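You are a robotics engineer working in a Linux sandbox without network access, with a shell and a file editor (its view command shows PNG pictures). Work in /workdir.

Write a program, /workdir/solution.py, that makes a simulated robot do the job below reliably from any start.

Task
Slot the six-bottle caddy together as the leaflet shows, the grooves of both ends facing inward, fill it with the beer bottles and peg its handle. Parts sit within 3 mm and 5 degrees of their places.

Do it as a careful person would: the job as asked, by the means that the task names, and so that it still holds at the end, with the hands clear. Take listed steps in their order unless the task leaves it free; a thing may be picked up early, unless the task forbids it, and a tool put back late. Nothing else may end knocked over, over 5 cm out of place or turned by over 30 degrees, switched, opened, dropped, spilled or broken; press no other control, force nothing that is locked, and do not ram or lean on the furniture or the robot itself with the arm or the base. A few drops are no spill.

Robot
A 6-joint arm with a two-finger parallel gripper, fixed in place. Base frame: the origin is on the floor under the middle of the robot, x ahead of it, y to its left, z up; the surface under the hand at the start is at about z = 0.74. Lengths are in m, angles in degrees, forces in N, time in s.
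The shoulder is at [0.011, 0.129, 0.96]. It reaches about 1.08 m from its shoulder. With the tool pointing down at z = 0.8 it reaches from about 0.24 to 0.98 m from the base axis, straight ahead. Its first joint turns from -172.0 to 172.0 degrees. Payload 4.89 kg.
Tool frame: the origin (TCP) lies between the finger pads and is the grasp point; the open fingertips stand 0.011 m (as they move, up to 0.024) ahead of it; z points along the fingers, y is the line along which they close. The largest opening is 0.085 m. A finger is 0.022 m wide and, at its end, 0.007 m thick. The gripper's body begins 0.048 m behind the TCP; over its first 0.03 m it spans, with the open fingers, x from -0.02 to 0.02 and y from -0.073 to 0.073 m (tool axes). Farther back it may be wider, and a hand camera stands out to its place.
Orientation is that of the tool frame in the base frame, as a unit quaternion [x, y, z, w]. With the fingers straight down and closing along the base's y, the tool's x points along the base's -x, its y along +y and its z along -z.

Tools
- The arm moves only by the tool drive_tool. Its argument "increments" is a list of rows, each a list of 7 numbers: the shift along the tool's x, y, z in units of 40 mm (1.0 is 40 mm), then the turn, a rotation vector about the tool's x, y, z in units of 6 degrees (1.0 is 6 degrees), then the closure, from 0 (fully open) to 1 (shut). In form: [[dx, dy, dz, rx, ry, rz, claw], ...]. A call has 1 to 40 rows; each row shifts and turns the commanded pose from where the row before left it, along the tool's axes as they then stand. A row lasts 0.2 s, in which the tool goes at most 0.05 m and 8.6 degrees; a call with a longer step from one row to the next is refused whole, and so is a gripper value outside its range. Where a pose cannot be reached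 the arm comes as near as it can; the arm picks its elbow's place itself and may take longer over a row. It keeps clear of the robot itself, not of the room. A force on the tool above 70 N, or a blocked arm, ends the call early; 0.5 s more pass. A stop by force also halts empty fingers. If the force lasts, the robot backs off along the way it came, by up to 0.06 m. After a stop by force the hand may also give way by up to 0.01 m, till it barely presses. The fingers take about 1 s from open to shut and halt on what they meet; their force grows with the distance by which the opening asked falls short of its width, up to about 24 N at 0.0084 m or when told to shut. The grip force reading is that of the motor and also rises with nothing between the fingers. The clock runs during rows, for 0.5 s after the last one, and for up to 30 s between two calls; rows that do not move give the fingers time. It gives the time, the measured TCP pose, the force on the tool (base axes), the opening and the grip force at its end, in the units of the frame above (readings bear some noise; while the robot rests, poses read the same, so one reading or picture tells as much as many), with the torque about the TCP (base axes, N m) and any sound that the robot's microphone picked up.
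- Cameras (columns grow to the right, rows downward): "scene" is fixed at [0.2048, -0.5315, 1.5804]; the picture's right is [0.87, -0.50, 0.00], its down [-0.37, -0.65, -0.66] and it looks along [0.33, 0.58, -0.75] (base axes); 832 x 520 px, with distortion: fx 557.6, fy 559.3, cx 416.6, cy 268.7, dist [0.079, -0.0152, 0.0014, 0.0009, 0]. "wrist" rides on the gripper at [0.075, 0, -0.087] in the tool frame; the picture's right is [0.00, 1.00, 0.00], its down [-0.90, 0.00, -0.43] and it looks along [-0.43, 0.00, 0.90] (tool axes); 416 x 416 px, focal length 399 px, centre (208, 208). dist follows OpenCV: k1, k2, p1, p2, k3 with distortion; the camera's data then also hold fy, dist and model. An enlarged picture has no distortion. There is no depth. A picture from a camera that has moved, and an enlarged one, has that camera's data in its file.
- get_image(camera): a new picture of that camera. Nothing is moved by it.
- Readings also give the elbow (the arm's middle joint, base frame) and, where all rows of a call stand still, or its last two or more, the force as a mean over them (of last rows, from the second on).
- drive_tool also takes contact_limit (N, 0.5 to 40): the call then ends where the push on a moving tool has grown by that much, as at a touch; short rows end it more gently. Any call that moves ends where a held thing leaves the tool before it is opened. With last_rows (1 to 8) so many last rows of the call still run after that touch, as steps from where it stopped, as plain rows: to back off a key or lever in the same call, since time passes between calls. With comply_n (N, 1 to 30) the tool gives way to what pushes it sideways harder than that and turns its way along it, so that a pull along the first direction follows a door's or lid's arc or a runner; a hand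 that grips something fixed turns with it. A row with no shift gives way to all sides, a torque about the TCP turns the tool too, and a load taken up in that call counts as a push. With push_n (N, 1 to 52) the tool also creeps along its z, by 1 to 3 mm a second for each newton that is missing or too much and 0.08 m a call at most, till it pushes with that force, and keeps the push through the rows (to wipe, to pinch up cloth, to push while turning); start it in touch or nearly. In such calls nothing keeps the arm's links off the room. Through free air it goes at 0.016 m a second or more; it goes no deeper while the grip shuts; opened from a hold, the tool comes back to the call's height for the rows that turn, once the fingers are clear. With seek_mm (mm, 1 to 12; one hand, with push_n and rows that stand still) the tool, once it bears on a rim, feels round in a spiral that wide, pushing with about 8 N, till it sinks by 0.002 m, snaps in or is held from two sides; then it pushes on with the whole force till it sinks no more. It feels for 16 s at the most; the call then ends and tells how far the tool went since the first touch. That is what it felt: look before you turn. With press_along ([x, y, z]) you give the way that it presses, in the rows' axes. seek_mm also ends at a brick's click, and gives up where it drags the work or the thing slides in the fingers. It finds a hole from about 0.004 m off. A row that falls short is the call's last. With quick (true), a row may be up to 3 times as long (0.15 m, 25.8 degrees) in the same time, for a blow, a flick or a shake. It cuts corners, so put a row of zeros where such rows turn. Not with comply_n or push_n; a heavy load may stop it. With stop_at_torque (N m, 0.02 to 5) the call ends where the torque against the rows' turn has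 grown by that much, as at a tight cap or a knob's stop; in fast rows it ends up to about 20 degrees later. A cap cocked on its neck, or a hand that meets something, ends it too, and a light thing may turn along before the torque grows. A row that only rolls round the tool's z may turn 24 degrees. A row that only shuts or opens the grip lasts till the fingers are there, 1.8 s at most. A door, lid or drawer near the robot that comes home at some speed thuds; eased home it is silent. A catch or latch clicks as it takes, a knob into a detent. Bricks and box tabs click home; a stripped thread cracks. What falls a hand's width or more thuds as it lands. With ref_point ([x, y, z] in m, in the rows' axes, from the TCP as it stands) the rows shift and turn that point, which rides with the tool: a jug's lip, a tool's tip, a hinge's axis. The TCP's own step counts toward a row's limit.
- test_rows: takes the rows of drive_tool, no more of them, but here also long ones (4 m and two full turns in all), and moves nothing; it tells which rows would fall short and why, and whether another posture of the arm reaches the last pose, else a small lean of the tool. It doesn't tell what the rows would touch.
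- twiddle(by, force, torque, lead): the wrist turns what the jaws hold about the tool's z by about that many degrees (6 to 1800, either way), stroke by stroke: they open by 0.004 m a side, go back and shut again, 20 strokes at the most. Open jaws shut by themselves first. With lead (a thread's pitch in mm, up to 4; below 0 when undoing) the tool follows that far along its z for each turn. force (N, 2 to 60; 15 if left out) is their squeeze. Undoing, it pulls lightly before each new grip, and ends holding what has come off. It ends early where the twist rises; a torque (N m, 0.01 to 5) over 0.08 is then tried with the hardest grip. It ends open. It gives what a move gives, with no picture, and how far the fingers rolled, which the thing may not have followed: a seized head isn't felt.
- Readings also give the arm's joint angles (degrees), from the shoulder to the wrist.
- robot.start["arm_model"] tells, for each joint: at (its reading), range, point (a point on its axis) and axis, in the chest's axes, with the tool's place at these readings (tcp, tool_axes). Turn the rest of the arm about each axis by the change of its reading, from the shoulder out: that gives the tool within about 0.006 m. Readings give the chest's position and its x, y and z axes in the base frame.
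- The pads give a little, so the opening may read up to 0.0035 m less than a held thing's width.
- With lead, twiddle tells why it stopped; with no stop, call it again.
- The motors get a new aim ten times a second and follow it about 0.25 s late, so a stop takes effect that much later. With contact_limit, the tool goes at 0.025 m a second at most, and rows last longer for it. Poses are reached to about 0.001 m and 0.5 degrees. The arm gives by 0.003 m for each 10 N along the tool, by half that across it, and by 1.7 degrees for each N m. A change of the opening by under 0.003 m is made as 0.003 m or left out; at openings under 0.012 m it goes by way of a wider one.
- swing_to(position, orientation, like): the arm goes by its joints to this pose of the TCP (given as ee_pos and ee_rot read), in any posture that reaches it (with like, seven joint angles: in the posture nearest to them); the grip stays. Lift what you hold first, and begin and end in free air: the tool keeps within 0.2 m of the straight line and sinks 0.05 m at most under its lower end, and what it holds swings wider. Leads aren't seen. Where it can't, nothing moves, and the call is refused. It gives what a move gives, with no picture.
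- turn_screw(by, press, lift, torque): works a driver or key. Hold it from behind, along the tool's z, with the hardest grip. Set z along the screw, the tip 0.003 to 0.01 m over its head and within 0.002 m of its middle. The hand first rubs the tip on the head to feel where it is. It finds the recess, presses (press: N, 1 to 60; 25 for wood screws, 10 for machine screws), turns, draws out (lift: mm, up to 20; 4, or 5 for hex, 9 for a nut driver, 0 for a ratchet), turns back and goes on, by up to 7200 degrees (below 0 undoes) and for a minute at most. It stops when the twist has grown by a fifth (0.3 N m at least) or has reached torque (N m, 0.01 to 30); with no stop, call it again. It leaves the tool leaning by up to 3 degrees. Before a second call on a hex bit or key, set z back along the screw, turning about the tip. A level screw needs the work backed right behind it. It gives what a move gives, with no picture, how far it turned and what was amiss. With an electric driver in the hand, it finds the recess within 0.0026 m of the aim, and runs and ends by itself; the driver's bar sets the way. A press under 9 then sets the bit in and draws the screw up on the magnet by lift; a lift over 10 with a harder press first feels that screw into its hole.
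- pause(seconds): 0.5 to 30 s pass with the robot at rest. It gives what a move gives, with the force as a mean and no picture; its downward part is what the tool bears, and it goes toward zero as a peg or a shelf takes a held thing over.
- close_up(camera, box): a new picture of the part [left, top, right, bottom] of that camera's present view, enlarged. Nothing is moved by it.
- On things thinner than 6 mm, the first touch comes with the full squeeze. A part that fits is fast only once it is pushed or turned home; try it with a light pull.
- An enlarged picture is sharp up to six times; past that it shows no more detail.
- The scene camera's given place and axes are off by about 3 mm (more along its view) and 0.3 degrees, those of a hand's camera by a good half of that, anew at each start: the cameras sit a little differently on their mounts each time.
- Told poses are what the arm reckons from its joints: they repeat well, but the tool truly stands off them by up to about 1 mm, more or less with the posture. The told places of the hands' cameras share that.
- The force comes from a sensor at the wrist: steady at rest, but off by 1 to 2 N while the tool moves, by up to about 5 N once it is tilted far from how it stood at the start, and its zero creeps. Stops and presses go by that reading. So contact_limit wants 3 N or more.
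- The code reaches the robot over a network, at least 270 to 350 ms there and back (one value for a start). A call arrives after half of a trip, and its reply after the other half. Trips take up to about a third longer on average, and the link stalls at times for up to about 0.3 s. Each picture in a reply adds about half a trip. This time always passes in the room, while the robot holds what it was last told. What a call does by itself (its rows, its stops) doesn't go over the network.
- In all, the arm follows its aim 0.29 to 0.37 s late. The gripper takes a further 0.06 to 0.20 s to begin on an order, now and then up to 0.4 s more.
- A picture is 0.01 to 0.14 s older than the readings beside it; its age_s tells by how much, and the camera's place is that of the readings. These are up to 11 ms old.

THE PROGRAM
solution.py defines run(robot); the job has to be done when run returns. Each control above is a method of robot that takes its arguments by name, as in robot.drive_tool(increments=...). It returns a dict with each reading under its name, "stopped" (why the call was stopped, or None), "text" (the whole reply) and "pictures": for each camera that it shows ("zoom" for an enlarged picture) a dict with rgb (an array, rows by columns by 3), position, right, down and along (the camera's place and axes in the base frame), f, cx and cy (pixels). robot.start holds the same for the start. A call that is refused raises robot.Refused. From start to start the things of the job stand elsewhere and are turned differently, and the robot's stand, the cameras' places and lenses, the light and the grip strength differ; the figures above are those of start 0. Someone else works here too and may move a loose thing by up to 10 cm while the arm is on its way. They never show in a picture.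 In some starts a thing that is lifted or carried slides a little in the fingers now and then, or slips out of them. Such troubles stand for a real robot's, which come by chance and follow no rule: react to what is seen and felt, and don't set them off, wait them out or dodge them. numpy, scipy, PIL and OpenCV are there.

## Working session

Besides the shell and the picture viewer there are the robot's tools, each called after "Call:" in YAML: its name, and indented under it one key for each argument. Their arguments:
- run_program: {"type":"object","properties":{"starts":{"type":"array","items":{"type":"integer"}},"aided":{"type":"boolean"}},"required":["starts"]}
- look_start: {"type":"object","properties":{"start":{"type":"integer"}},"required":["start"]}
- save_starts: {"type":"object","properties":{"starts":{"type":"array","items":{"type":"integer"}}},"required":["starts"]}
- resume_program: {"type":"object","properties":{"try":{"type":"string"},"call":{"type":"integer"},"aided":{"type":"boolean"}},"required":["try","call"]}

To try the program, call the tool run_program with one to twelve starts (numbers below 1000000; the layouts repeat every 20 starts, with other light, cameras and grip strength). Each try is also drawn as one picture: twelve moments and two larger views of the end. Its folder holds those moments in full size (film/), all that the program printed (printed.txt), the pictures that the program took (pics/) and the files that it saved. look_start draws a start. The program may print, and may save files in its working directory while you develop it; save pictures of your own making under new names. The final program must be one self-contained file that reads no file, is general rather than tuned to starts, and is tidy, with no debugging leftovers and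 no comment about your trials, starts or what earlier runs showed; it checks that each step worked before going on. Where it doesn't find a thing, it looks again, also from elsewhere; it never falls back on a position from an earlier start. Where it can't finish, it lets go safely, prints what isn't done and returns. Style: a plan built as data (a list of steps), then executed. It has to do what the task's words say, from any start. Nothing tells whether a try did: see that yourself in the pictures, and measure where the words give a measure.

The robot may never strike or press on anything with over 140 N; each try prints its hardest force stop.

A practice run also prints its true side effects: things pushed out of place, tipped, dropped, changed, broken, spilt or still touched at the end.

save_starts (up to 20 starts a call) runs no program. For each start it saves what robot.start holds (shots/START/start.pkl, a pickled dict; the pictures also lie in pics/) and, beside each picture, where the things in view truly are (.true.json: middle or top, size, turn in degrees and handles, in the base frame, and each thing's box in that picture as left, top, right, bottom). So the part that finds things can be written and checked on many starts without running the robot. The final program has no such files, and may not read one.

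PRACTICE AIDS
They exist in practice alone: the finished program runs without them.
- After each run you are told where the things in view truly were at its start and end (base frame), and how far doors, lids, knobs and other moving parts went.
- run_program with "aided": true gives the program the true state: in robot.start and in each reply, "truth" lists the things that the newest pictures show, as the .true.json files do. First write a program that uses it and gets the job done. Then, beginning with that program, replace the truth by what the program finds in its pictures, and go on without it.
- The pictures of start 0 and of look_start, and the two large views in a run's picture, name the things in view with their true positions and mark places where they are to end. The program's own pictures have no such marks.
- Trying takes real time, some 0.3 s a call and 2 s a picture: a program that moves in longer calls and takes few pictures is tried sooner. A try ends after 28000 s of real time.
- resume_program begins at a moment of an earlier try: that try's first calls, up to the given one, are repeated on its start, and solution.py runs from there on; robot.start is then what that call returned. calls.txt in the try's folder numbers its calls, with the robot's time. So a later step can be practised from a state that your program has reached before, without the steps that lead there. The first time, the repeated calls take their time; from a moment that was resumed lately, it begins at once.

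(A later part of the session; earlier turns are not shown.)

```bash
cd /workdir; wc -l src/*.py; cat src/a_geometry.py src/b_shapes.py src/c_vision.py
```

```text
   72 src/a_geometry.py
  204 src/b_shapes.py
  255 src/c_vision.py
  155 src/d_arm.py
  101 src/e_room.py
   75 src/f_parts.py
  315 src/g1_site.py
  358 src/g2_job.py
   53 src/h_plan.py
 1588 total
"""Builds the six-bottle caddy, fills it and pegs its handle.

Lengths are in mm and angles in degrees; a pose is a 4 x 4 matrix.
"""
from dataclasses import dataclass
from functools import lru_cache
from itertools import islice, product

import cv2
import numpy as np
from numpy.linalg import inv as inverse
from scipy.spatial import ConvexHull
from scipy.spatial.transform import Rotation


# ---------------------------------------------------------------- poses

def pose(x=0.0, y=0.0, z=0.0, yaw=0.0):
    return motion([x, y, z, 0, 0, yaw])


def motion(v):
    """The pose of a shift v[:3] and a rotation vector v[3:]."""
    T = np.eye(4)
    T[:3, :3] = cv2.Rodrigues(np.radians(np.array(v[3:6], float)))[0]
    T[:3, 3] = v[:3]
    return T


def vector(T):
    return np.r_[T[:3, 3], Rotation.from_matrix(T[:3, :3]).as_rotvec(degrees=True)]


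def apply(T, points):
    return np.asarray(points, float) @ T[:3, :3].T + T[:3, 3]


def shifted(T, shift):
    moved = T.copy()
    moved[:3, 3] += shift
    return moved


def along(T, x=0.0, y=0.0, z=0.0):
    """T shifted along its own axes."""
    return T @ pose(x, y, z)


def heading(T):
    return np.degrees(np.arctan2(T[1, 0], T[0, 0]))


def levelled(T):
    return pose(*T[:3, 3], heading(T))


def about_frame(frame, v):
    """The motion v, given in that frame, as one in the base frame."""
    return frame @ motion(v) @ inverse(frame)


def unit(v):
    return v / np.linalg.norm(v, axis=-1, keepdims=True)


def first(pair):
    return pair[0]


UP = np.array([0.0, 0.0, 1.0])


# ---------------------------------------------------------------- shapes

ROUNDING = 1.2


class Shape:
    """Straight edges and round sections about z to look for, and convex solids that block and hide.

    An edge is its two end points and, on a box, the normals of its two faces scaled by their widths.
    """

    def __init__(self):
        self.edges, self.tubes, self.solids = [], [], []
        self.skin = np.zeros((0, 3))

    def line(self, *points):
        self.edges += [np.array([a, b, (0, 0, 0), (0, 0, 0)], float) for a, b in zip(points, points[1:])]
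        return self

    def loop(self, *points):
        return self.line(*points, points[0])

    def rim(self, xs, ys, z):
        return self.loop((xs[0], ys[0], z), (xs[1], ys[0], z), (xs[1], ys[1], z), (xs[0], ys[1], z))

    def ring(self, radius, z, x=0.0, y=0.0):
        return self.loop(*(circle(radius * 1.005, z, 24) + [x, y, 0]))

    def solid(self, points):
        hull = ConvexHull(points)
        self.solids.append(np.unique(hull.equations.round(6), axis=0))
        sides = hull.points[np.concatenate([hull.simplices[:, pair] for pair in ([0, 1], [1, 2], [2, 0])])]
        skin = np.concatenate([self.skin, hull.points, spaced(sides, 7.0)[0]])
        self.skin = skin[np.unique(np.floor(skin / 6), axis=0, return_index=True)[1]]
        return self

    def block(self, xs, ys, zs):
        return self.solid(list(product(xs, ys, zs)))

    def box(self, xs, ys, zs):
        """A block with its twelve edges."""
        spans = np.array([xs, ys, zs], float)
        sizes = np.diff(spans)[:, 0]
        for (run, a, b), i, j in product(((0, 1, 2), (1, 2, 0), (2, 0, 1)), (0, 1), (0, 1)):
            edge = np.zeros((4, 3))
            edge[:2, run], edge[:2, a], edge[:2, b] = spans[run], spans[a, i], spans[b, j]
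            edge[2, a], edge[3, b] = (2 * i - 1) * sizes[b], (2 * j - 1) * sizes[a]
            self.edges.append(edge)
        return self.block(xs, ys, zs)

    def tube(self, low, high, outlined=True):
        """A round section between two (radius, z) pairs."""
        if outlined:
            self.tubes.append((low, high))
        return self.solid(np.concatenate([circle(*low, 12), circle(*high, 12)]))

    def add(self, other, T):
        self.edges += [np.r_[apply(T, edge[:2]), edge[2:] @ T[:3, :3].T] for edge in other.edges]
        self.solids += [planes @ inverse(T) for planes in other.solids]
        self.skin = np.concatenate([self.skin, apply(T, other.skin)])
        return self

    def outline(self, spacing, eye):
        """Points, with tangents, along the edges and the round sections' outlines as seen from eye.

        A box's edges are rounded; those that lie within its outline count only between two well-seen faces.
        """
        edges = np.reshape(self.edges, (-1, 4, 3))
        plain = ~edges[:, 2].any(1)
        ends, faces = edges[~plain, :2], edges[~plain, 2:]
        widths = np.einsum("efk,ek->ef", faces, unit(eye - ends.mean(1)))
        outer = widths.prod(1) < 0
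        shares = np.where(outer[:, None], np.abs(widths / np.linalg.norm(faces, axis=2))[:, ::-1], 1)
        inset = ROUNDING * np.einsum("ef,efk->ek", 1 - unit(shares), unit(faces))
        edges = [*edges[plain, :2], *(ends - inset[:, None])[outer | (widths.min(1) > 9)]]
        for low, high in self.tubes:
            slope = (high[0] - low[0]) / (high[1] - low[1])
            share = (low[0] + slope * (eye[2] - low[1])) / max(np.hypot(*eye[:2]), 1e-6)
            if abs(share) < 0.9:
                for a in np.arctan2(eye[1], eye[0]) + np.arccos(share) * np.array([-1, 1]):
                    edges.append(np.array([(r * np.cos(a), r * np.sin(a), z) for r, z in (low, high)]))
        return spaced(np.array(edges), spacing)


def spaced(edges, spacing):
    """Points along the edges, their tangents, and how many points share the edge of each."""
    spans = edges[:, 1] - edges[:, 0]
    counts = np.maximum(1, (np.linalg.norm(spans, axis=1) / spacing).astype(int))
    index = np.repeat(np.arange(len(edges)), counts)
    share = (np.arange(len(index)) - np.repeat(np.cumsum(counts) - counts, counts) + 0.5) / counts[index]
    return edges[index, 0] + share[:, None] * spans[index], unit(spans)[index], counts[index]


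def circle(radius, z, count):
    turn = np.arange(count) * 2 * np.pi / count
    return np.column_stack([radius * np.cos(turn), radius * np.sin(turn), np.full(count, z)])


def about(half, middle=0.0):
    return middle - half, middle + half


TABLE_Z, FLOOR_Z, TRAY_Z = 740.0, 758.0, 760.0
END_X, GROOVE_Y, NOTCH_X, PEG_X = 102.3, 65.75, 33.6, 116.3
TENON, SHOULDER, HOLE_Z, END_TOP = 15.0, 90.0, 178.0, 203.0
HANDLE_HALF, HANDLE_HEIGHT = 130.3, 19.6


def floor_shape():
    """Origin: the middle of the top face; x runs from end to end."""
    shape = Shape().rim(about(123.1), about(85), 0).block(about(123), about(85), (-18, 0))
    for x in (-END_X, END_X):
        shape.rim(about(6.2, x), about(45.3), 0)
    return shape.rim(about(93.5), about(4.85), 0)


def end_shape():
    """Origin: where the tenon meets the board; the grooves face +x."""
    shape, t = Shape(), 5.8
    half = [(56, SHOULDER), (25, 165.7), (25, 191.8), (14.8, END_TOP)]
    profile = half + [(-y, z) for y, z in half[::-1]]
    for x in (-t, t):
        shape.line(*[(x, y, z) for y, z in profile])
        shape.loop(*[(x, y * 8.05, HOLE_Z + z * 10.7) for y, z in ((-1, -1), (1, -1), (1, 1), (-1, 1))])
    for side in (-1, 1):
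        near, far = side * (GROOVE_Y - 3.55), side * (GROOVE_Y + 3.55)
        top = [(-t, side * 56), (-t, side * 79), (t, side * 79), (t, far), (0.5, far), (0.5, near), (t, near),
               (t, side * 56)]
        shape.line(*[(x, y, SHOULDER) for x, y in top])
        for x, y in top[1:4] + top[6:7]:
            shape.line((x, y, 0), (x, y, SHOULDER))
        shape.line((-t, side * 14.8, END_TOP), (t, side * 14.8, END_TOP))
    shape.block(about(t), about(79), (0, SHOULDER)).block(about(t), about(45), (-TENON, 0))
    shape.solid([(x, y, z) for x in (-t, t) for y, z in profile[:2] + profile[-2:]])
    return shape.solid([(x, y, z) for x in (-t, t) for y, z in profile[1:-1]])


def long_divider_shape():
    """Origin: the middle of the top edge; the notches open upward."""
    shape, ys = Shape().box(about(92.7), about(4.35), (-66, 0)), about(4.35)
    for x in (*about(5.3, -NOTCH_X), *about(5.3, NOTCH_X)):
        shape.line((x, ys[0], -30), (x, ys[0], 0), (x, ys[1], 0), (x, ys[1], -30))
    return shape


def handle_shape():
    """Origin: the middle of the top face."""
    shape = Shape().box(about(HANDLE_HALF), about(7.3), (-HANDLE_HEIGHT, 0))
    return shape.ring(4.05, 0, -PEG_X).ring(4.05, 0, PEG_X)


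def bottle_shape():
    """Origin: the middle of the cap's top."""
    shape = Shape().ring(12.9, 0).ring(26.5, -163.5).tube((14.6, -6), (12.8, 0), False)
    profile = [(26.4, -166), (26.4, -85), (23.4, -67), (15.2, -48), (13.2, -33), (11.5, -6)]
    for low, high in zip(profile, profile[1:]):
        shape.tube(low, high)
    return shape


def peg_shape():
    """Origin: the middle of the head's top."""
    shape = Shape().ring(5.1, 0).tube((6.5, -1.5), (5.1, 0), False)
    return shape.tube((6.5, -28), (6.5, -1.5)).tube((3.5, -43.5), (3.5, -28))


FLOOR, END, LONG_DIVIDER = floor_shape(), end_shape(), long_divider_shape()
HANDLE, BOTTLE, PEG = handle_shape(), bottle_shape(), peg_shape()
SLAT = Shape().box(about(100.4), about(2.85), (-28, 0))
SHORT_DIVIDER = Shape().box(about(61.1), about(4.35), (-60, 0))
TRAY = Shape().box(about(154), about(144), (TABLE_Z - TRAY_Z, 0))
TABLE = Shape().block((330, 1500), about(1200), (-40, 0))


def fingertip(opening):
    """How far the fingertips stand ahead of the TCP."""
    return float(np.interp(opening, [0, 15, 30, 45, 60, 85], [24, 23.8, 22.8, 21, 18.2, 11]))


@lru_cache(maxsize=None)
def fingers(opening, margin=0.0):
    """The fingers and their links in the tool frame."""
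    shape, gap, tip = Shape(), opening / 2 - margin / 2, fingertip(opening) + margin
    wide, back = np.interp(opening, [10, 40, 85], [64, 68, 69]), np.interp(opening, [10, 40, 85], [-64, -72, -87])
    finger = [(gap, tip), (gap + 7.5 + margin, tip), (gap + 13 + margin, tip - 14), (gap + 13 + margin, tip - 40),
              (gap, tip - 40)]
    inner = [(gap, tip - 37), (gap + 17, tip - 37), (gap + 17, tip - 48), (20, -80), (6, -80), (6, -58)]
    outer = [(gap + 15, tip - 37), (gap + 33, tip - 41), (gap + 34, tip - 47), (wide, back + 3), (wide, back - 7),
             (30, -95), (gap + 10, tip - 50)]
    for side, (half, profile) in product((-1, 1), ((11, finger), (19.5, inner), (14, outer))):
        shape.solid([(x, side * y, z) for x in about(half + margin) for y, z in profile])
    return shape


def palm_shape():
    """The gripper's body with its camera, in the tool frame."""
    shape = Shape().block(about(20), about(42), (-85, -48)).tube((40, -200), (40, -76), False)
    shape.block((-59, -35), about(22), (-122, -78)).block((30, 85), about(7), (-130, -98))
    return shape.block((58, 103), about(15), (-118, -73))


PALM = palm_shape()


# ---------------------------------------------------------------- pictures

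class View:
    """One picture with the pose that the robot tells for its camera."""

    def __init__(self, picture):
        self.rgb = np.asarray(picture["rgb"])
        self.f, self.centre = picture["f"], np.array([picture["cx"], picture["cy"]])
        axes = np.column_stack([picture[k] for k in ("right", "down", "along")])
        self.told = np.eye(4)
        self.told[:3, :3] = Rotation.from_matrix(axes).as_matrix()
        self.told[:3, 3] = np.array(picture["position"]) * 1000
        self.camera, self.tool, self.blockers = self.told, None, []
        self.size = np.array(self.rgb.shape[1::-1])
        self.tone = cv2.GaussianBlur(np.sqrt(self.rgb.astype(np.float32) + 8), (0, 0), 0.7)

    def pixels(self, local):
        return self.centre + self.f * local[..., :2] / np.maximum(local[..., 2:], 1.0)

    def project(self, points):
        return self.pixels(apply(inverse(self.camera), points))

    def inside(self, pixels, margin=4):
        return np.all((pixels > margin) & (pixels < self.size - margin), axis=-1)

    def sample(self, pixels, image=None):
        """The picture's values on a 2-d grid of pixels."""
        grid = (pixels - 0.5).astype(np.float32)
        return cv2.remap(self.tone if image is None else image, grid[..., 0], grid[..., 1],
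                         cv2.INTER_LINEAR, borderMode=cv2.BORDER_REPLICATE)


def hidden(points, eye, bodies, margin):
    """Which points lie behind one of the bodies, (shape, pose) pairs, seen from eye, by more than the margin."""
    result = np.zeros(len(points), bool)
    for shape, T in bodies:
        inv = inverse(T)
        start, ray = apply(inv, points), apply(inv, eye) - apply(inv, points)
        for planes in shape.solids:
            depth = start @ planes[:, :3].T + planes[:, 3] + margin
            rate = ray @ planes[:, :3].T
            cut = -depth / np.where(np.abs(rate) < 1e-9, 1e-9, rate)
            enter = np.where(rate < 0, cut, 0).max(1)
            leave = np.where(rate >= 0, cut, 1).min(1)
            result |= np.maximum(enter, 0) < np.minimum(leave, 1)
    return result


def visible_edges(view, shape, T, blockers, spacing=5):
    """Points on the shape's edges that the view shows: shape points, pixels, pixel normals, mm per pixel, weights."""
    local = inverse(view.camera) @ T
    scale = max(np.linalg.norm(local[:3, 3]), 150.0) / view.f
    points, tangents, counts = shape.outline(spacing * scale, inverse(local)[:3, 3])
    seen = apply(local, points)
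    pixels = view.pixels(seen)
    along = view.pixels(apply(local, points + tangents)) - pixels
    scales = seen[:, 2] / view.f
    weights = 0.5 / np.sqrt(np.maximum(counts, 3)) / ((0.12 + 3e-4 * seen[:, 2]) ** 2 + (0.35 * scales) ** 2)
    keep = view.inside(pixels) & (seen[:, 2] > 20) & (np.linalg.norm(along, axis=1) * scales > 0.25)
    for bodies, margin in (([(shape, T)], 1.1), ([*blockers, *view.blockers], 0.2)):
        keep[keep] = ~hidden(apply(T, points[keep]), view.camera[:3, 3], bodies, margin)
    along = unit(along[keep])
    return points[keep], pixels[keep], np.column_stack([-along[:, 1], along[:, 0]]), scales[keep], weights[keep]


def find_edges(view, pixels, normals, reach):
    """The offset along each normal of the likeliest picture edge within reach, and its strength."""
    step = max(0.5, reach.max() / 40)
    count = int(np.ceil((reach.max() + 2) / step))
    offsets = np.arange(-count, count + 1) * step
    tangents = np.column_stack([normals[:, 1], -normals[:, 0]])
    line = pixels[:, None] + offsets[None, :, None] * normals[:, None]
    profile = np.mean([view.sample(line + s * tangents[:, None]) for s in (-3, -1.5, 0, 1.5, 3)], axis=0)
    slope = np.linalg.norm(profile[:, 2:] - profile[:, :-2], axis=2) / (2 * step)
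    left, mid, right = slope[:, :-2], slope[:, 1:-1], slope[:, 2:]
    offsets = offsets[2:-2]
    near = np.exp(-1.5 * (offsets / reach[:, None]) ** 2) * (np.abs(offsets) <= reach[:, None])
    score = np.where((mid >= left) & (mid > right), np.sqrt(mid) * near, 0)
    rows, best = np.arange(len(pixels)), score.argmax(1)
    a, b, c = left[rows, best], mid[rows, best], right[rows, best]
    fine = np.clip(0.5 * (a - c) / np.minimum(a - 2 * b + c, -1e-6), -0.5, 0.5)
    return offsets[best] + fine * step, np.where(score[rows, best] > 0, b, 0)


@dataclass
class Fit:
    """Fitted values and how sure they are; for each sighting, the edge points in view and those that agree."""
    values: np.ndarray
    spread: np.ndarray
    shown: np.ndarray
    agreed: np.ndarray
    pose: np.ndarray = None

    def support(self, which=slice(None)):
        return self.agreed[which].sum() / (self.shown[which].sum() + 3)

    def merit(self):
        return self.agreed.sum() * self.support()


def adjust(sightings, blockers, sigmas, reaches):
    """Finds the values that lay model edges on picture edges.

    A sighting is (view, shape, place); place(values) is the shape's pose as that view sees it.
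    sigmas tell how far each value may be from zero, reaches how far (mm) each round looks.
    """
    sigmas = np.array(sigmas, float)
    free = np.flatnonzero(sigmas > 0)
    values, spread = np.zeros(len(sigmas)), sigmas.copy()
    for reach in reaches:
        found = []
        for k, (view, shape, place) in enumerate(sightings):
            fellows = [(s, at(values)) for v, s, at in sightings if v is view and at is not place]
            points, pixels, normals, scales, weights = visible_edges(view, shape, place(values), [*blockers, *fellows])
            if len(points):
                offsets, strength = find_edges(view, pixels, normals, np.maximum(reach / scales, 1.5))
                goal = (pixels * normals).sum(1) + offsets
                found.append((view, place, points, normals, goal, scales, weights, strength, np.full(len(goal), k)))
        if not found:
            return Fit(values, spread, np.zeros(len(sightings)), np.zeros(len(sightings)))

        def misses(v):
            return np.concatenate([((view.project(apply(place(v), points)) * normals).sum(1) - goal) * scales
                                   for view, place, points, normals, goal, scales, *_ in found])

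        scales, weights, strength, owner = (np.concatenate([f[k] for f in found]) for k in (5, 6, 7, 8))
        trust = np.clip((strength - 0.04) / 0.2, 0, 1)
        noise = np.hypot(0.15, 0.35 * scales)
        miss = misses(values)
        slopes = np.column_stack([(misses(values + 0.01 * np.eye(len(values))[k]) - miss) / 0.01 for k in free])
        change = np.zeros(len(free))
        for width in (1.0, 0.6, 0.4, 0.3, 0.3, 0.3):
            rest = miss + slopes @ change
            weight = weights * trust / (1 + (rest / np.maximum(width * reach, noise)) ** 2) ** 2
            normal = slopes.T @ (slopes * weight[:, None]) + np.diag(sigmas[free] ** -2)
            change = -np.linalg.solve(normal, slopes.T @ (weight * miss) + values[free] / sigmas[free] ** 2)
        values[free] += change
    spread[free] = np.sqrt(np.diag(np.linalg.inv(normal)))
    agree = (np.abs(miss + slopes @ change) < np.hypot(0.5, 0.8 * scales)) * np.clip(2 * trust, 0, 1)
    return Fit(values, spread, *(np.bincount(owner, w, len(sightings)) for w in (np.ones(len(owner)), agree)))


NEAR, WIDE = (3.5, 2.5, 1.5, 1, 0.8), (8, 5, 3, 2, 1.2, 0.8)
FLAT = (6, 6, 0.5, 0, 0, 3)


def fit_pose(views, shape, guess, sigmas, blockers=(), reaches=NEAR, pivot=None):
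    """The pose near guess at which the shape matches the views; sigmas are in the pivot's axes, or in level ones."""
    def place(values):
        return about_frame(levelled(guess) if pivot is None else pivot, values) @ guess

    fit = adjust([(view, shape, place) for view in views], blockers, sigmas, reaches)
    fit.pose = place(fit.values)
    return fit


def likeliest(views, shape, guesses, sigmas, blockers=()):
    """The best of the fits that begin at those guesses."""
    return max((fit_pose(views, shape, T, sigmas, blockers) for T in guesses), key=Fit.merit)


def edge_field(view, xs, ys, z, cell):
    """How strongly and in which direction edges run on the level z, as doubled-angle vectors on a grid."""
    fine = [(v[:, None] + np.array([-1, 1]) * cell / 4).ravel().astype(np.float32) for v in (xs, ys)]
    to_camera = inverse(view.camera).astype(np.float32)
    pixels = view.pixels(fine[0][:, None, None] * to_camera[:3, 0] + fine[1][None, :, None] * to_camera[:3, 1]
                         + z * to_camera[:3, 2] + to_camera[:3, 3])
    image = view.sample(pixels)
    dx, dy = cv2.Sobel(image, -1, 0, 1, scale=0.125), cv2.Sobel(image, -1, 1, 0, scale=0.125)
    xx, yy, xy = (np.einsum("ijk,ijk->ij", a, b) for a, b in ((dx, dx), (dy, dy), (dx, dy)))
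    weight = view.inside(pixels) / (xx + yy + 0.06)
    doubled = np.dstack([(yy - xx) * weight, -2 * xy * weight]).astype(np.float32)
    return cv2.resize(cv2.GaussianBlur(doubled, (0, 0), 1.2), (len(ys), len(xs)), interpolation=cv2.INTER_AREA)


def search(views, shape, stances, xs, ys, cell, count):
    """The poses, out of the stances moved anywhere within xs and ys, at which the views best show the shape."""
    pad = int(max(np.abs(apply(T, shape.skin)[:, :2]).max() for T in stances) / cell) + 2
    grid = [np.arange(low - pad * cell, high + (pad + 1) * cell, cell) for low, high in (xs, ys)]
    rows, columns = (len(g) - 2 * pad for g in grid)
    middle = np.array([np.mean(xs), np.mean(ys), 0])
    fields, found = {}, []
    for stance in stances:
        score, T = np.zeros((rows, columns), np.float32), shifted(stance, middle)
        for view in views:
            eye = view.camera[:3, 3]
            points, tangents, _ = shape.outline(2.5 * cell, apply(inverse(T), eye))
            chosen = np.linspace(0, len(points) - 1, min(len(points), 160)).astype(int)
            points, tangents = apply(T, points[chosen]), tangents[chosen] @ T[:3, :3].T
            keep = ~hidden(points, eye, [(shape, T)], 1.1)
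            for point, tangent in zip(points[keep], tangents[keep]):
                level = round(point[2] / cell) * cell
                if (view, level) not in fields:
                    fields[view, level] = cv2.split(edge_field(view, *grid, level, cell))
                slant = (point - eye) / (point[2] - eye[2])
                i, j = np.clip(np.round((point - middle + slant * (level - point[2]))[:2] / cell).astype(int) + pad,
                               0, 2 * pad)
                angle = 2 * np.arctan2(*(tangent - slant * tangent[2])[1::-1])
                for field, share in zip(fields[view, level], (np.cos(angle), np.sin(angle))):
                    cv2.scaleAdd(field[i:i + rows, j:j + columns], share, score, score)
        peaks = np.argwhere(score == cv2.dilate(score, np.ones((7, 7))))
        for i, j in peaks[np.argsort(-score[tuple(peaks.T)])[:count]]:
            found.append((score[i, j], shifted(stance, [grid[0][i + pad], grid[1][j + pad], 0])))
    best = []
    for _, T in sorted(found, key=first, reverse=True):
        if len(best) < count and all(travel(shape, T, other) > 4 * cell for other in best):
            best.append(T)
    return best


def travel(shape, A, B):
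    """The farthest that any point of the shape lies apart between two poses."""
    return np.linalg.norm(apply(A, shape.skin) - apply(B, shape.skin), axis=1).max()


def spot(views, shape, stances, xs, ys, cell, blockers=(), count=3):
    """Yields fits of the shape at the likeliest places within xs and ys, the likeliest first."""
    for T in search(views, shape, stances, xs, ys, cell, count):
        finer = [pose(yaw=turn) @ shifted(T, -T[:3, 3] * [1, 1, 0]) for turn in range(-3, 4)]
        T, = search(views, shape, finer, about(3 * cell, T[0, 3]), about(3 * cell, T[1, 3]), 2, 1)
        yield fit_pose(views, shape, T, FLAT, blockers)


def reddish(view, distance):
    """The pixels of narrow things, about that far away, that are redder than what surrounds them."""
    red = cv2.GaussianBlur(np.log(view.tone[..., 0] / view.tone[..., 1]), (0, 0), 0.5 * view.f / distance)
    wide, narrow = (cv2.getStructuringElement(cv2.MORPH_ELLIPSE, (int(mm * view.f / distance) | 1,) * 2) for mm in (22, 4))
    return cv2.morphologyEx(np.uint8(cv2.morphologyEx(red, cv2.MORPH_TOPHAT, wide) > 0.075), cv2.MORPH_OPEN, narrow)


def rays(view, pixels):
    return unit(np.c_[(pixels - view.centre) / view.f, np.ones(len(pixels))]) @ view.camera[:3, :3].T


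def overlap(view, mask, shape, T):
    """How well the shape at T and the mask's pixels round it cover each other, from 0 to 1."""
    eye, outline = view.camera[:3, 3], view.project(apply(T, shape.skin))
    margin = 0.3 * np.ptp(outline, axis=0).max()
    pixels = np.mgrid[0:1:40j, 0:1:40j].reshape(2, -1).T * (np.ptp(outline, axis=0) + 2 * margin) + outline.min(0) - margin
    covered = hidden(eye + 2000 * rays(view, pixels), eye, [(shape, T)], 0)
    marked = (view.sample(pixels[None], mask)[0] > 0) & view.inside(pixels)
    return (covered & marked).sum() / (covered | marked).sum()


def spot_reddish(view, shape, stances, possible):
    """The possible poses, out of the stances moved anywhere, of a small reddish shape; the likeliest first."""
    eye, found = view.camera[:3, 3], []
    distance = (stances[0][2, 3] - eye[2]) / view.camera[2, 2]
    mask, middles = reddish(view, distance), [apply(T, shape.skin).mean(0) for T in stances]
    _, _, stats, centres = cv2.connectedComponentsWithStats(mask)
    areas = stats[:, cv2.CC_STAT_AREA] * (distance / view.f) ** 2
    for ray in rays(view, centres + 0.5)[(areas > 70) & (areas < 900)]:
        poses = (shifted(T, eye + ray * (middle[2] - eye[2]) / ray[2] - middle) for T, middle in zip(stances, middles))
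        found += sorted(((overlap(view, mask, shape, T), T) for T in poses if possible(T)), key=first)[-1:]
    return [T for score, T in sorted(found, key=first, reverse=True) if score > 0.45]
```

```bash
cd /workdir; cat src/d_arm.py src/e_room.py src/f_parts.py
```

```text
# ---------------------------------------------------------------- the arm

DOWN = np.diag([-1.0, 1.0, -1.0, 1.0])
MOUNT = np.array([[0, -0.9027, -0.4303, 75.0], [1, 0, 0, 0], [0, -0.4303, 0.9027, -87.4], [0, 0, 0, 1]])
BASE = np.array([60.0, 0.0, 960.0])
UPPER_ARM, FOREARM, WRIST_SIDE, WRIST_STEP, HAND_LENGTH = 425.0, 392.0, 134.0, 99.8, 242.0
LINK_RADIUS, FULL_OPENING, SENSOR_BACK = 55.0, 85.0, 142.0


def tool_pose(position, yaw=0.0, lean=0.0):
    """Fingers down, closing along the yawed y, the camera at -x; a lean above zero points them away from it."""
    return pose(*position, yaw) @ DOWN @ motion([0, 0, 0, 0, -lean, 0])


def wrist_axes(position, pointing):
    """The wrist's place from the base, the axis of the shoulder and that of the middle wrist joint."""
    wrist = position - HAND_LENGTH * pointing - BASE
    swing = np.arctan2(wrist[1], wrist[0]) - np.arcsin(min(1.0, WRIST_SIDE / np.hypot(*wrist[:2])))
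    across = np.array([-np.sin(swing), np.cos(swing), 0])
    return wrist, across, unit(np.cross(pointing, across))


def roll(T):
    """The last joint's angle."""
    middle = wrist_axes(T[:3, 3], T[:3, 2])[2]
    return np.degrees(np.arctan2(middle @ T[:3, 1], -middle @ T[:3, 0]))


def rolled(position, pointing, angle):
    """The tool pose with the last joint at that angle."""
    T, x = pose(*position), -wrist_axes(position, pointing)[2]
    T[:3, :3] = np.column_stack([x, np.cross(pointing, x), pointing])
    return T @ pose(yaw=angle)


def skeleton(T):
    """The corners of the arm from the shoulder to the hand; None where the pose is out of easy reach."""
    wrist, across, middle = wrist_axes(T[:3, 3], T[:3, 2])
    tip, ahead = wrist - WRIST_STEP * middle, np.cross(across, UP)
    span = np.hypot(tip @ ahead, tip[2])
    if not 230 < span < 806 or tip @ ahead < 90 or abs(roll(T)) > 168 or abs(across @ T[:3, 2]) > 0.9:
        return None
    rise = np.arctan2(tip[2], tip @ ahead) + np.arccos((UPPER_ARM ** 2 + span ** 2 - FOREARM ** 2) / (2 * UPPER_ARM * span))
    elbow, side = UPPER_ARM * (np.cos(rise) * ahead + np.sin(rise) * UP), WRIST_SIDE * across
    return BASE + np.array([side, elbow + side, elbow, tip - side, tip, wrist, wrist + 60 * T[:3, 2]])


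def robot_bodies(T, opening):
    """The whole robot as it hides things from a camera that stands apart."""
    links, corners = Shape(), skeleton(T)
    if corners is not None:
        ball = unit(np.array([way for way in product((-1, 0, 1), repeat=3) if any(way)]))
        for a, b, radius in zip(corners, corners[1:], (60, 60, 48, 48, 46, 44)):
            hull = ConvexHull(np.concatenate([a + radius * ball, b + radius * ball]))
            links.solids.append(np.unique(hull.equations.round(6), axis=0))
    return [(fingers(round(opening), 2.0), T), (PALM, T), (links, np.eye(4))]


def between(A, B, step=40.0, turn=7.0):
    """Evenly spaced poses after A up to B."""
    change = vector(inverse(A) @ B)
    count = max(1, int(np.ceil(max(np.linalg.norm(change[:3]) / step, np.linalg.norm(change[3:]) / turn))))
    return [A @ motion(change * k / count) for k in range(1, count + 1)]


def arc(A, B):
    """Poses after A up to B that swing round the base and keep the last joint within its range."""
    def state(T):
        out = T[:3, 3] - BASE
        return np.r_[np.hypot(*out[:2]), np.arctan2(out[1], out[0]), out[2], roll(T), T[:3, 2]]

    a, b = state(A), state(B)
    count = int(np.linalg.norm((b - a) / [30, 30 / a[0], 30, 6, 0.1, 0.1, 0.1])) + 1
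    states = (a + (b - a) * k / count for k in range(1, count))
    return [rolled(BASE + [s[0] * np.cos(s[1]), s[0] * np.sin(s[1]), s[2]], unit(s[4:]), s[3]) for s in states] + [B]


class Arm:
    """Moves the tool and takes pictures; poses are in the frame in which the hand camera is placed."""

    def __init__(self, robot):
        self.robot, self.reply = robot, {}
        self.pose, self.offset = np.eye(4), np.zeros(3)
        self.hand_fix, self.scene_fix = np.eye(4), np.eye(4)
        self.asked = FULL_OPENING
        self.scene = robot.start["pictures"]["scene"]
        self.note(robot.start)
        self.hand_view(robot.start["pictures"]["wrist"], 1.0)

    def note(self, reply):
        self.pose = self.pose.copy()
        if list(reply["ee_rot"]) != list(self.reply.get("ee_rot", ())):
            self.pose[:3, :3] = Rotation.from_quat(reply["ee_rot"]).as_matrix()
        self.pose[:3, 3] = np.array(reply["ee_pos"]) * 1000 + self.offset
        self.force = np.array(reply["contact_force"])
        self.torque = reply["wrist_torque"] + np.cross(self.pose[:3, 2] * SENSOR_BACK / 1000, self.force)
        self.width, self.reply = reply["width"] * 1000, reply

    def drive(self, path, **options):
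        """Runs the tool through the poses of path, one row each; tells why it stopped early, if it did."""
        claw = float(np.clip(1 - self.asked / FULL_OPENING, 0, 1))
        rows = [[*map(float, vector(inverse(a) @ b) / [40, 40, 40, 6, 6, 6]), claw]
                for a, b in zip([self.pose] + path, path)]
        for k in range(0, len(rows), 40):
            self.note(self.robot.drive_tool(increments=rows[k:k + 40], **options))
            if self.reply["stopped"]:
                break
        return self.reply["stopped"]

    def move(self, target, step=10.0, **options):
        return self.drive(between(self.pose, target, step, step / 4), **options)

    def shift(self, offset, step=10.0, **options):
        return self.move(shifted(self.pose, offset), step, **options)

    def pads(self):
        """The frame between the pads about which a held part can turn."""
        return along(self.pose, z=14)

    def grip(self, opening):
        self.asked = opening
        self.drive([self.pose])

    def hand_view(self, picture, gain=0.2):
        view = View(picture)
        view.camera, view.tool = view.told @ self.hand_fix, view.told @ inverse(MOUNT)
        view.blockers = [(fingers(round(self.width), 2.0), view.tool)]
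        self.offset += gain * (view.tool[:3, 3] - np.array(self.reply["ee_pos"]) * 1000 - self.offset)
        self.pose = view.tool
        return view

    def zoom(self, camera, pixels, size, least):
        """An enlarged picture of the square round the pixels, in a picture of that size."""
        low, high = pixels.min(0), pixels.max(0)
        side = int(np.clip((high - low).max() * 1.1, least, min(size)))
        corner = np.clip((low + high - side) / 2, 0, np.array(size) - side).astype(int)
        return self.robot.close_up(camera=camera, box=[*map(int, corner), *map(int, corner + side)])["pictures"]["zoom"]

    def look(self, points=None, least=110):
        """A picture from the hand camera, enlarged round the points if there are any."""
        if points is None:
            return self.hand_view(self.robot.get_image(camera="wrist")["pictures"]["wrist"])
        local = apply(inverse(self.pose @ MOUNT @ self.hand_fix), points)
        pixels = np.clip(208 + 399.2 * local[:, :2] / np.maximum(local[:, 2:], 1), 0, 416)
        return self.hand_view(self.zoom("wrist", pixels, (416, 416), least))

    def look_from_afar(self, points):
        """An enlarged picture of the points from the scene camera."""
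        whole = View(self.scene)
        whole.camera = self.scene_fix @ whole.told
        view = View(self.zoom("scene", whole.project(points), whole.size, 80))
        view.camera, view.blockers = self.scene_fix @ view.told, robot_bodies(self.pose, self.width)
        return view


# ---------------------------------------------------------------- routes

CRUISE_Z = 1010.0


@dataclass(eq=False)
class Thing:
    shape: Shape
    pose: np.ndarray
    kind: object = None
    home: tuple = None       # its tray and its place there
    base: object = None      # the tray or the caddy's floor that it now sits on
    seat: np.ndarray = None  # its place on the floor, once it is built in


class Room:
    """What stands where, and ways for the hand through it; a load is a thing with its pose in the tool frame."""

    def __init__(self):
        self.things = [Thing(TABLE, pose(z=TABLE_Z))]

    def add(self, *fields):
        self.things.append(Thing(*fields))
        return self.things[-1]

    def bodies(self, *but):
        return [(thing.shape, thing.pose) for thing in self.things if thing not in but]

    def gaps(self, poses, opening, load=None, but=(), most=40.0):
        """For each tool pose, how far robot and load stay from everything; below zero in touch or out of reach."""
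        skin = np.concatenate([PALM.skin, fingers(round(opening)).skin]
                              + ([apply(load[1], load[0].shape.skin)] if load else []))
        bodies = [(shape, inverse(T), apply(T, shape.skin))
                  for shape, T in self.bodies(*but, *(load or ())[:1])]
        lows, highs = (np.array([pick(points, axis=0) for _, _, points in bodies]) for pick in (np.min, np.max))
        result = np.full(len(poses), most)
        for k, T in enumerate(poses):
            corners = skeleton(T)
            if corners is None:
                result[k] = -1000
                continue
            links = spaced(np.stack([corners[2:-1], corners[3:]], 1), 30.0)[0]
            for points, radius in ((apply(T, skin), 0), (links, LINK_RADIUS)):
                reach = most + radius
                for b in np.flatnonzero(np.all((lows < points.max(0) + reach) & (highs > points.min(0) - reach), 1)):
                    near = points[np.all((points > lows[b] - reach) & (points < highs[b] + reach), 1)]
                    local = apply(bodies[b][1], near).T
                    for planes in bodies[b][0].solids if len(near) else ():
                        result[k] = min(result[k], (planes[:, :3] @ local + planes[:, 3:]).max(0).min() - radius)
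        return result

    def route(self, start, goal, opening, load=None):
        """Rows from start to goal, high above the table where the reach allows, and slower close to things."""
        ends = self.gaps([start, goal], opening, load)
        if ends[1] < 0:
            return None
        for stops in self.detours(start, goal, load):
            path = [start]
            for stop in stops + [goal]:
                path += arc(path[-1], stop) if travel(PALM, path[-1], stop) > 0.01 else []
            if any(skeleton(T) is None for T in path[1:]):
                continue
            gaps = self.gaps(path, opening, load)
            aside = np.array([[np.hypot(*(T - end)[:2, 3]) + abs(roll(T) - roll(end)) for end in (start, goal)]
                              for T in path])
            if np.all(gaps >= np.minimum(15, (np.minimum(ends - 1, 1.5) + 0.3 * aside).min(1))):
                steps = np.clip(np.minimum(gaps[:-1], gaps[1:]), 8, 40)
                return [T for a, b, step in zip(path, path[1:], steps) for T in between(a, b, step, step / 5)] + [goal]
        return None

    def detours(self, start, goal, load):
        """Lists of stops between start and goal, the plainest first."""
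        if travel(PALM, start, goal) < 100:
            yield []
        skin = np.concatenate([fingers(0).skin] + ([apply(load[1], load[0].shape.skin)] if load else []))
        hang = max(T[2, 3] - apply(T, skin)[:, 2].min() for T in (start, goal))
        lowest = max(start[2, 3], goal[2, 3])
        heights = [*np.arange(CRUISE_Z + hang, lowest, -30), lowest]
        for height, inward in product(heights, (0, 100, 200)):
            up, down = (raised(T, height) for T in (start, goal))
            yield [up, drawn_in(up, height, inward), drawn_in(down, height, inward), down]


def raised(T, height):
    """T lifted toward that height as far as the arm reaches."""
    for z in np.arange(height, T[2, 3], -10):
        if skeleton(lifted := shifted(T, UP * (z - T[2, 3]))) is not None:
            return lifted
    return T


def drawn_in(T, height, least):
    """T at that height, drawn toward the base by least or as much more as the arm needs."""
    inward = unit((BASE - T[:3, 3]) * [1, 1, 0])
    for way in range(least, 400, 10):
        moved = rolled(T[:3, 3] + inward * way + UP * (height - T[2, 3]), T[:3, 2], roll(T))
        if skeleton(moved) is not None:
            return moved
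    return T


# ---------------------------------------------------------------- the parts

@dataclass(eq=False)
class Kind:
    """How one kind of part is handled."""
    name: str
    shape: Shape
    width: float      # between the pads
    opening: float    # of the fingers as they come and go
    grips: list       # tool poses in the part's frame, the best first
    turns: tuple      # turns about z that leave the part the same
    lift: float       # takes it clear of its tray
    tips: np.ndarray  # its leading corners
    push: float       # seats it, in N

    def turned(self, T):
        return [T @ pose(yaw=turn) for turn in self.turns]

    def is_round(self):
        return self.turns is ROUND

    def rests(self):
        """The poses, on the level z = 0, in which a stray part can still be taken."""
        poses = [pose(yaw=a) for a in range(0, 360 // len(self.turns), 8)]
        if self.is_round():
            poses = [np.eye(4)] + [pose(yaw=a) @ motion([0, 0, 0, 0, 90, 0]) for a in range(0, 360, 15)]
        return [shifted(T, -UP * apply(T, self.shape.skin)[:, 2].min()) for T in poses]


def grips(x, depth, leans, yaws=(0,)):
    """Tool poses with the fingertips that deep below the part's origin."""
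    return [along(tool_pose([x, 0, -depth], yaw, lean), z=-fingertip(10)) for lean in leans for yaw in yaws]


def corner_grips(leans):
    """Tool poses that take a lying peg's head with the pads' lowest corners, leaning so far once it is upright."""
    return [along(tool_pose([5, 0, -7], 0, lean), x=11, z=-fingertip(10)) for lean in leans]


def corners(xs, ys, z):
    return np.array(list(product(xs, ys, [z])), float)


ROUND, LEANS = tuple(range(0, 360, 30)), (0, -15, 15, -28, 28)
ENDS = Kind("end", END, 12, 34, grips(0, 42 - END_TOP, (*LEANS, -40, 40), (90, -90)), (0,), 26,
            corners([0], about(45), -TENON), 10)
MAPLE, RED = (Kind(name, SLAT, 6, 22, grips(-28, 15, LEANS), (0, 180), 16, corners(about(100), [0], -28), 5)
              for name in ("maple slat", "red slat"))
LONG = Kind("long divider", LONG_DIVIDER, 9, 26, grips(15, 24, LEANS), (0, 180), 16, corners(about(93), [0], -66), 8)
SHORT = Kind("short divider", SHORT_DIVIDER, 9, 18, grips(20, 12, (-25,)) + grips(-20, 12, (25,)), (0, 180), 16,
             corners(about(40), [0], -60), 5)
BOTTLES = Kind("bottle", BOTTLE, 26.5, 48, grips(0, 22, LEANS), ROUND, 14, corners([0], [0], -166), 8)
HANDLES = Kind("handle", HANDLE, 14.6, 26, grips(-22, 15, (25, 12, 0)) + grips(-22, 15, (0, -15), (180,)), (0, 180), 20,
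               corners([HANDLE_HALF], [0], -HANDLE_HEIGHT / 2), 0)
PEGS = Kind("peg", PEG, 13, 28, grips(0, 10, (0,)) + corner_grips((45, 55, 35, 65)), ROUND, 26,
            corners([0], [0], -43.5), 12)
SECOND_HOLDS = grips(HANDLE_HALF - 65, 15, (0, -15, 15), (180,)) + grips(HANDLE_HALF - 65, 15, (15, 0))

# What each tray holds, in the frame of the middle of its top.
BOARD_TRAY = ([(MAPLE, pose(41, y, 19)) for y in range(-102, 69, 34)]
              + [(LONG, pose(-138, 0, 57, 90)), (SHORT, pose(-94, -73, 51, 90)), (SHORT, pose(-94, 73, 51, 90)),
                 (ENDS, pose(59, 118, 0, -90))])
BOTTLE_TRAY = ([(BOTTLES, pose(x, y, 160)) for y in (18, -58) for x in (-101, -1, 99)]
               + [(PEGS, pose(x, 78, 28)) for x in (-51, 49)]
               + [(HANDLES, pose(-1, 121, 29)), (ENDS, pose(59, -126, 0, 90))])


def assembly(members):
    """One shape out of (shape, pose) pairs."""
    whole = Shape()
    for shape, T in members:
        whole.add(shape, T)
    return whole
```

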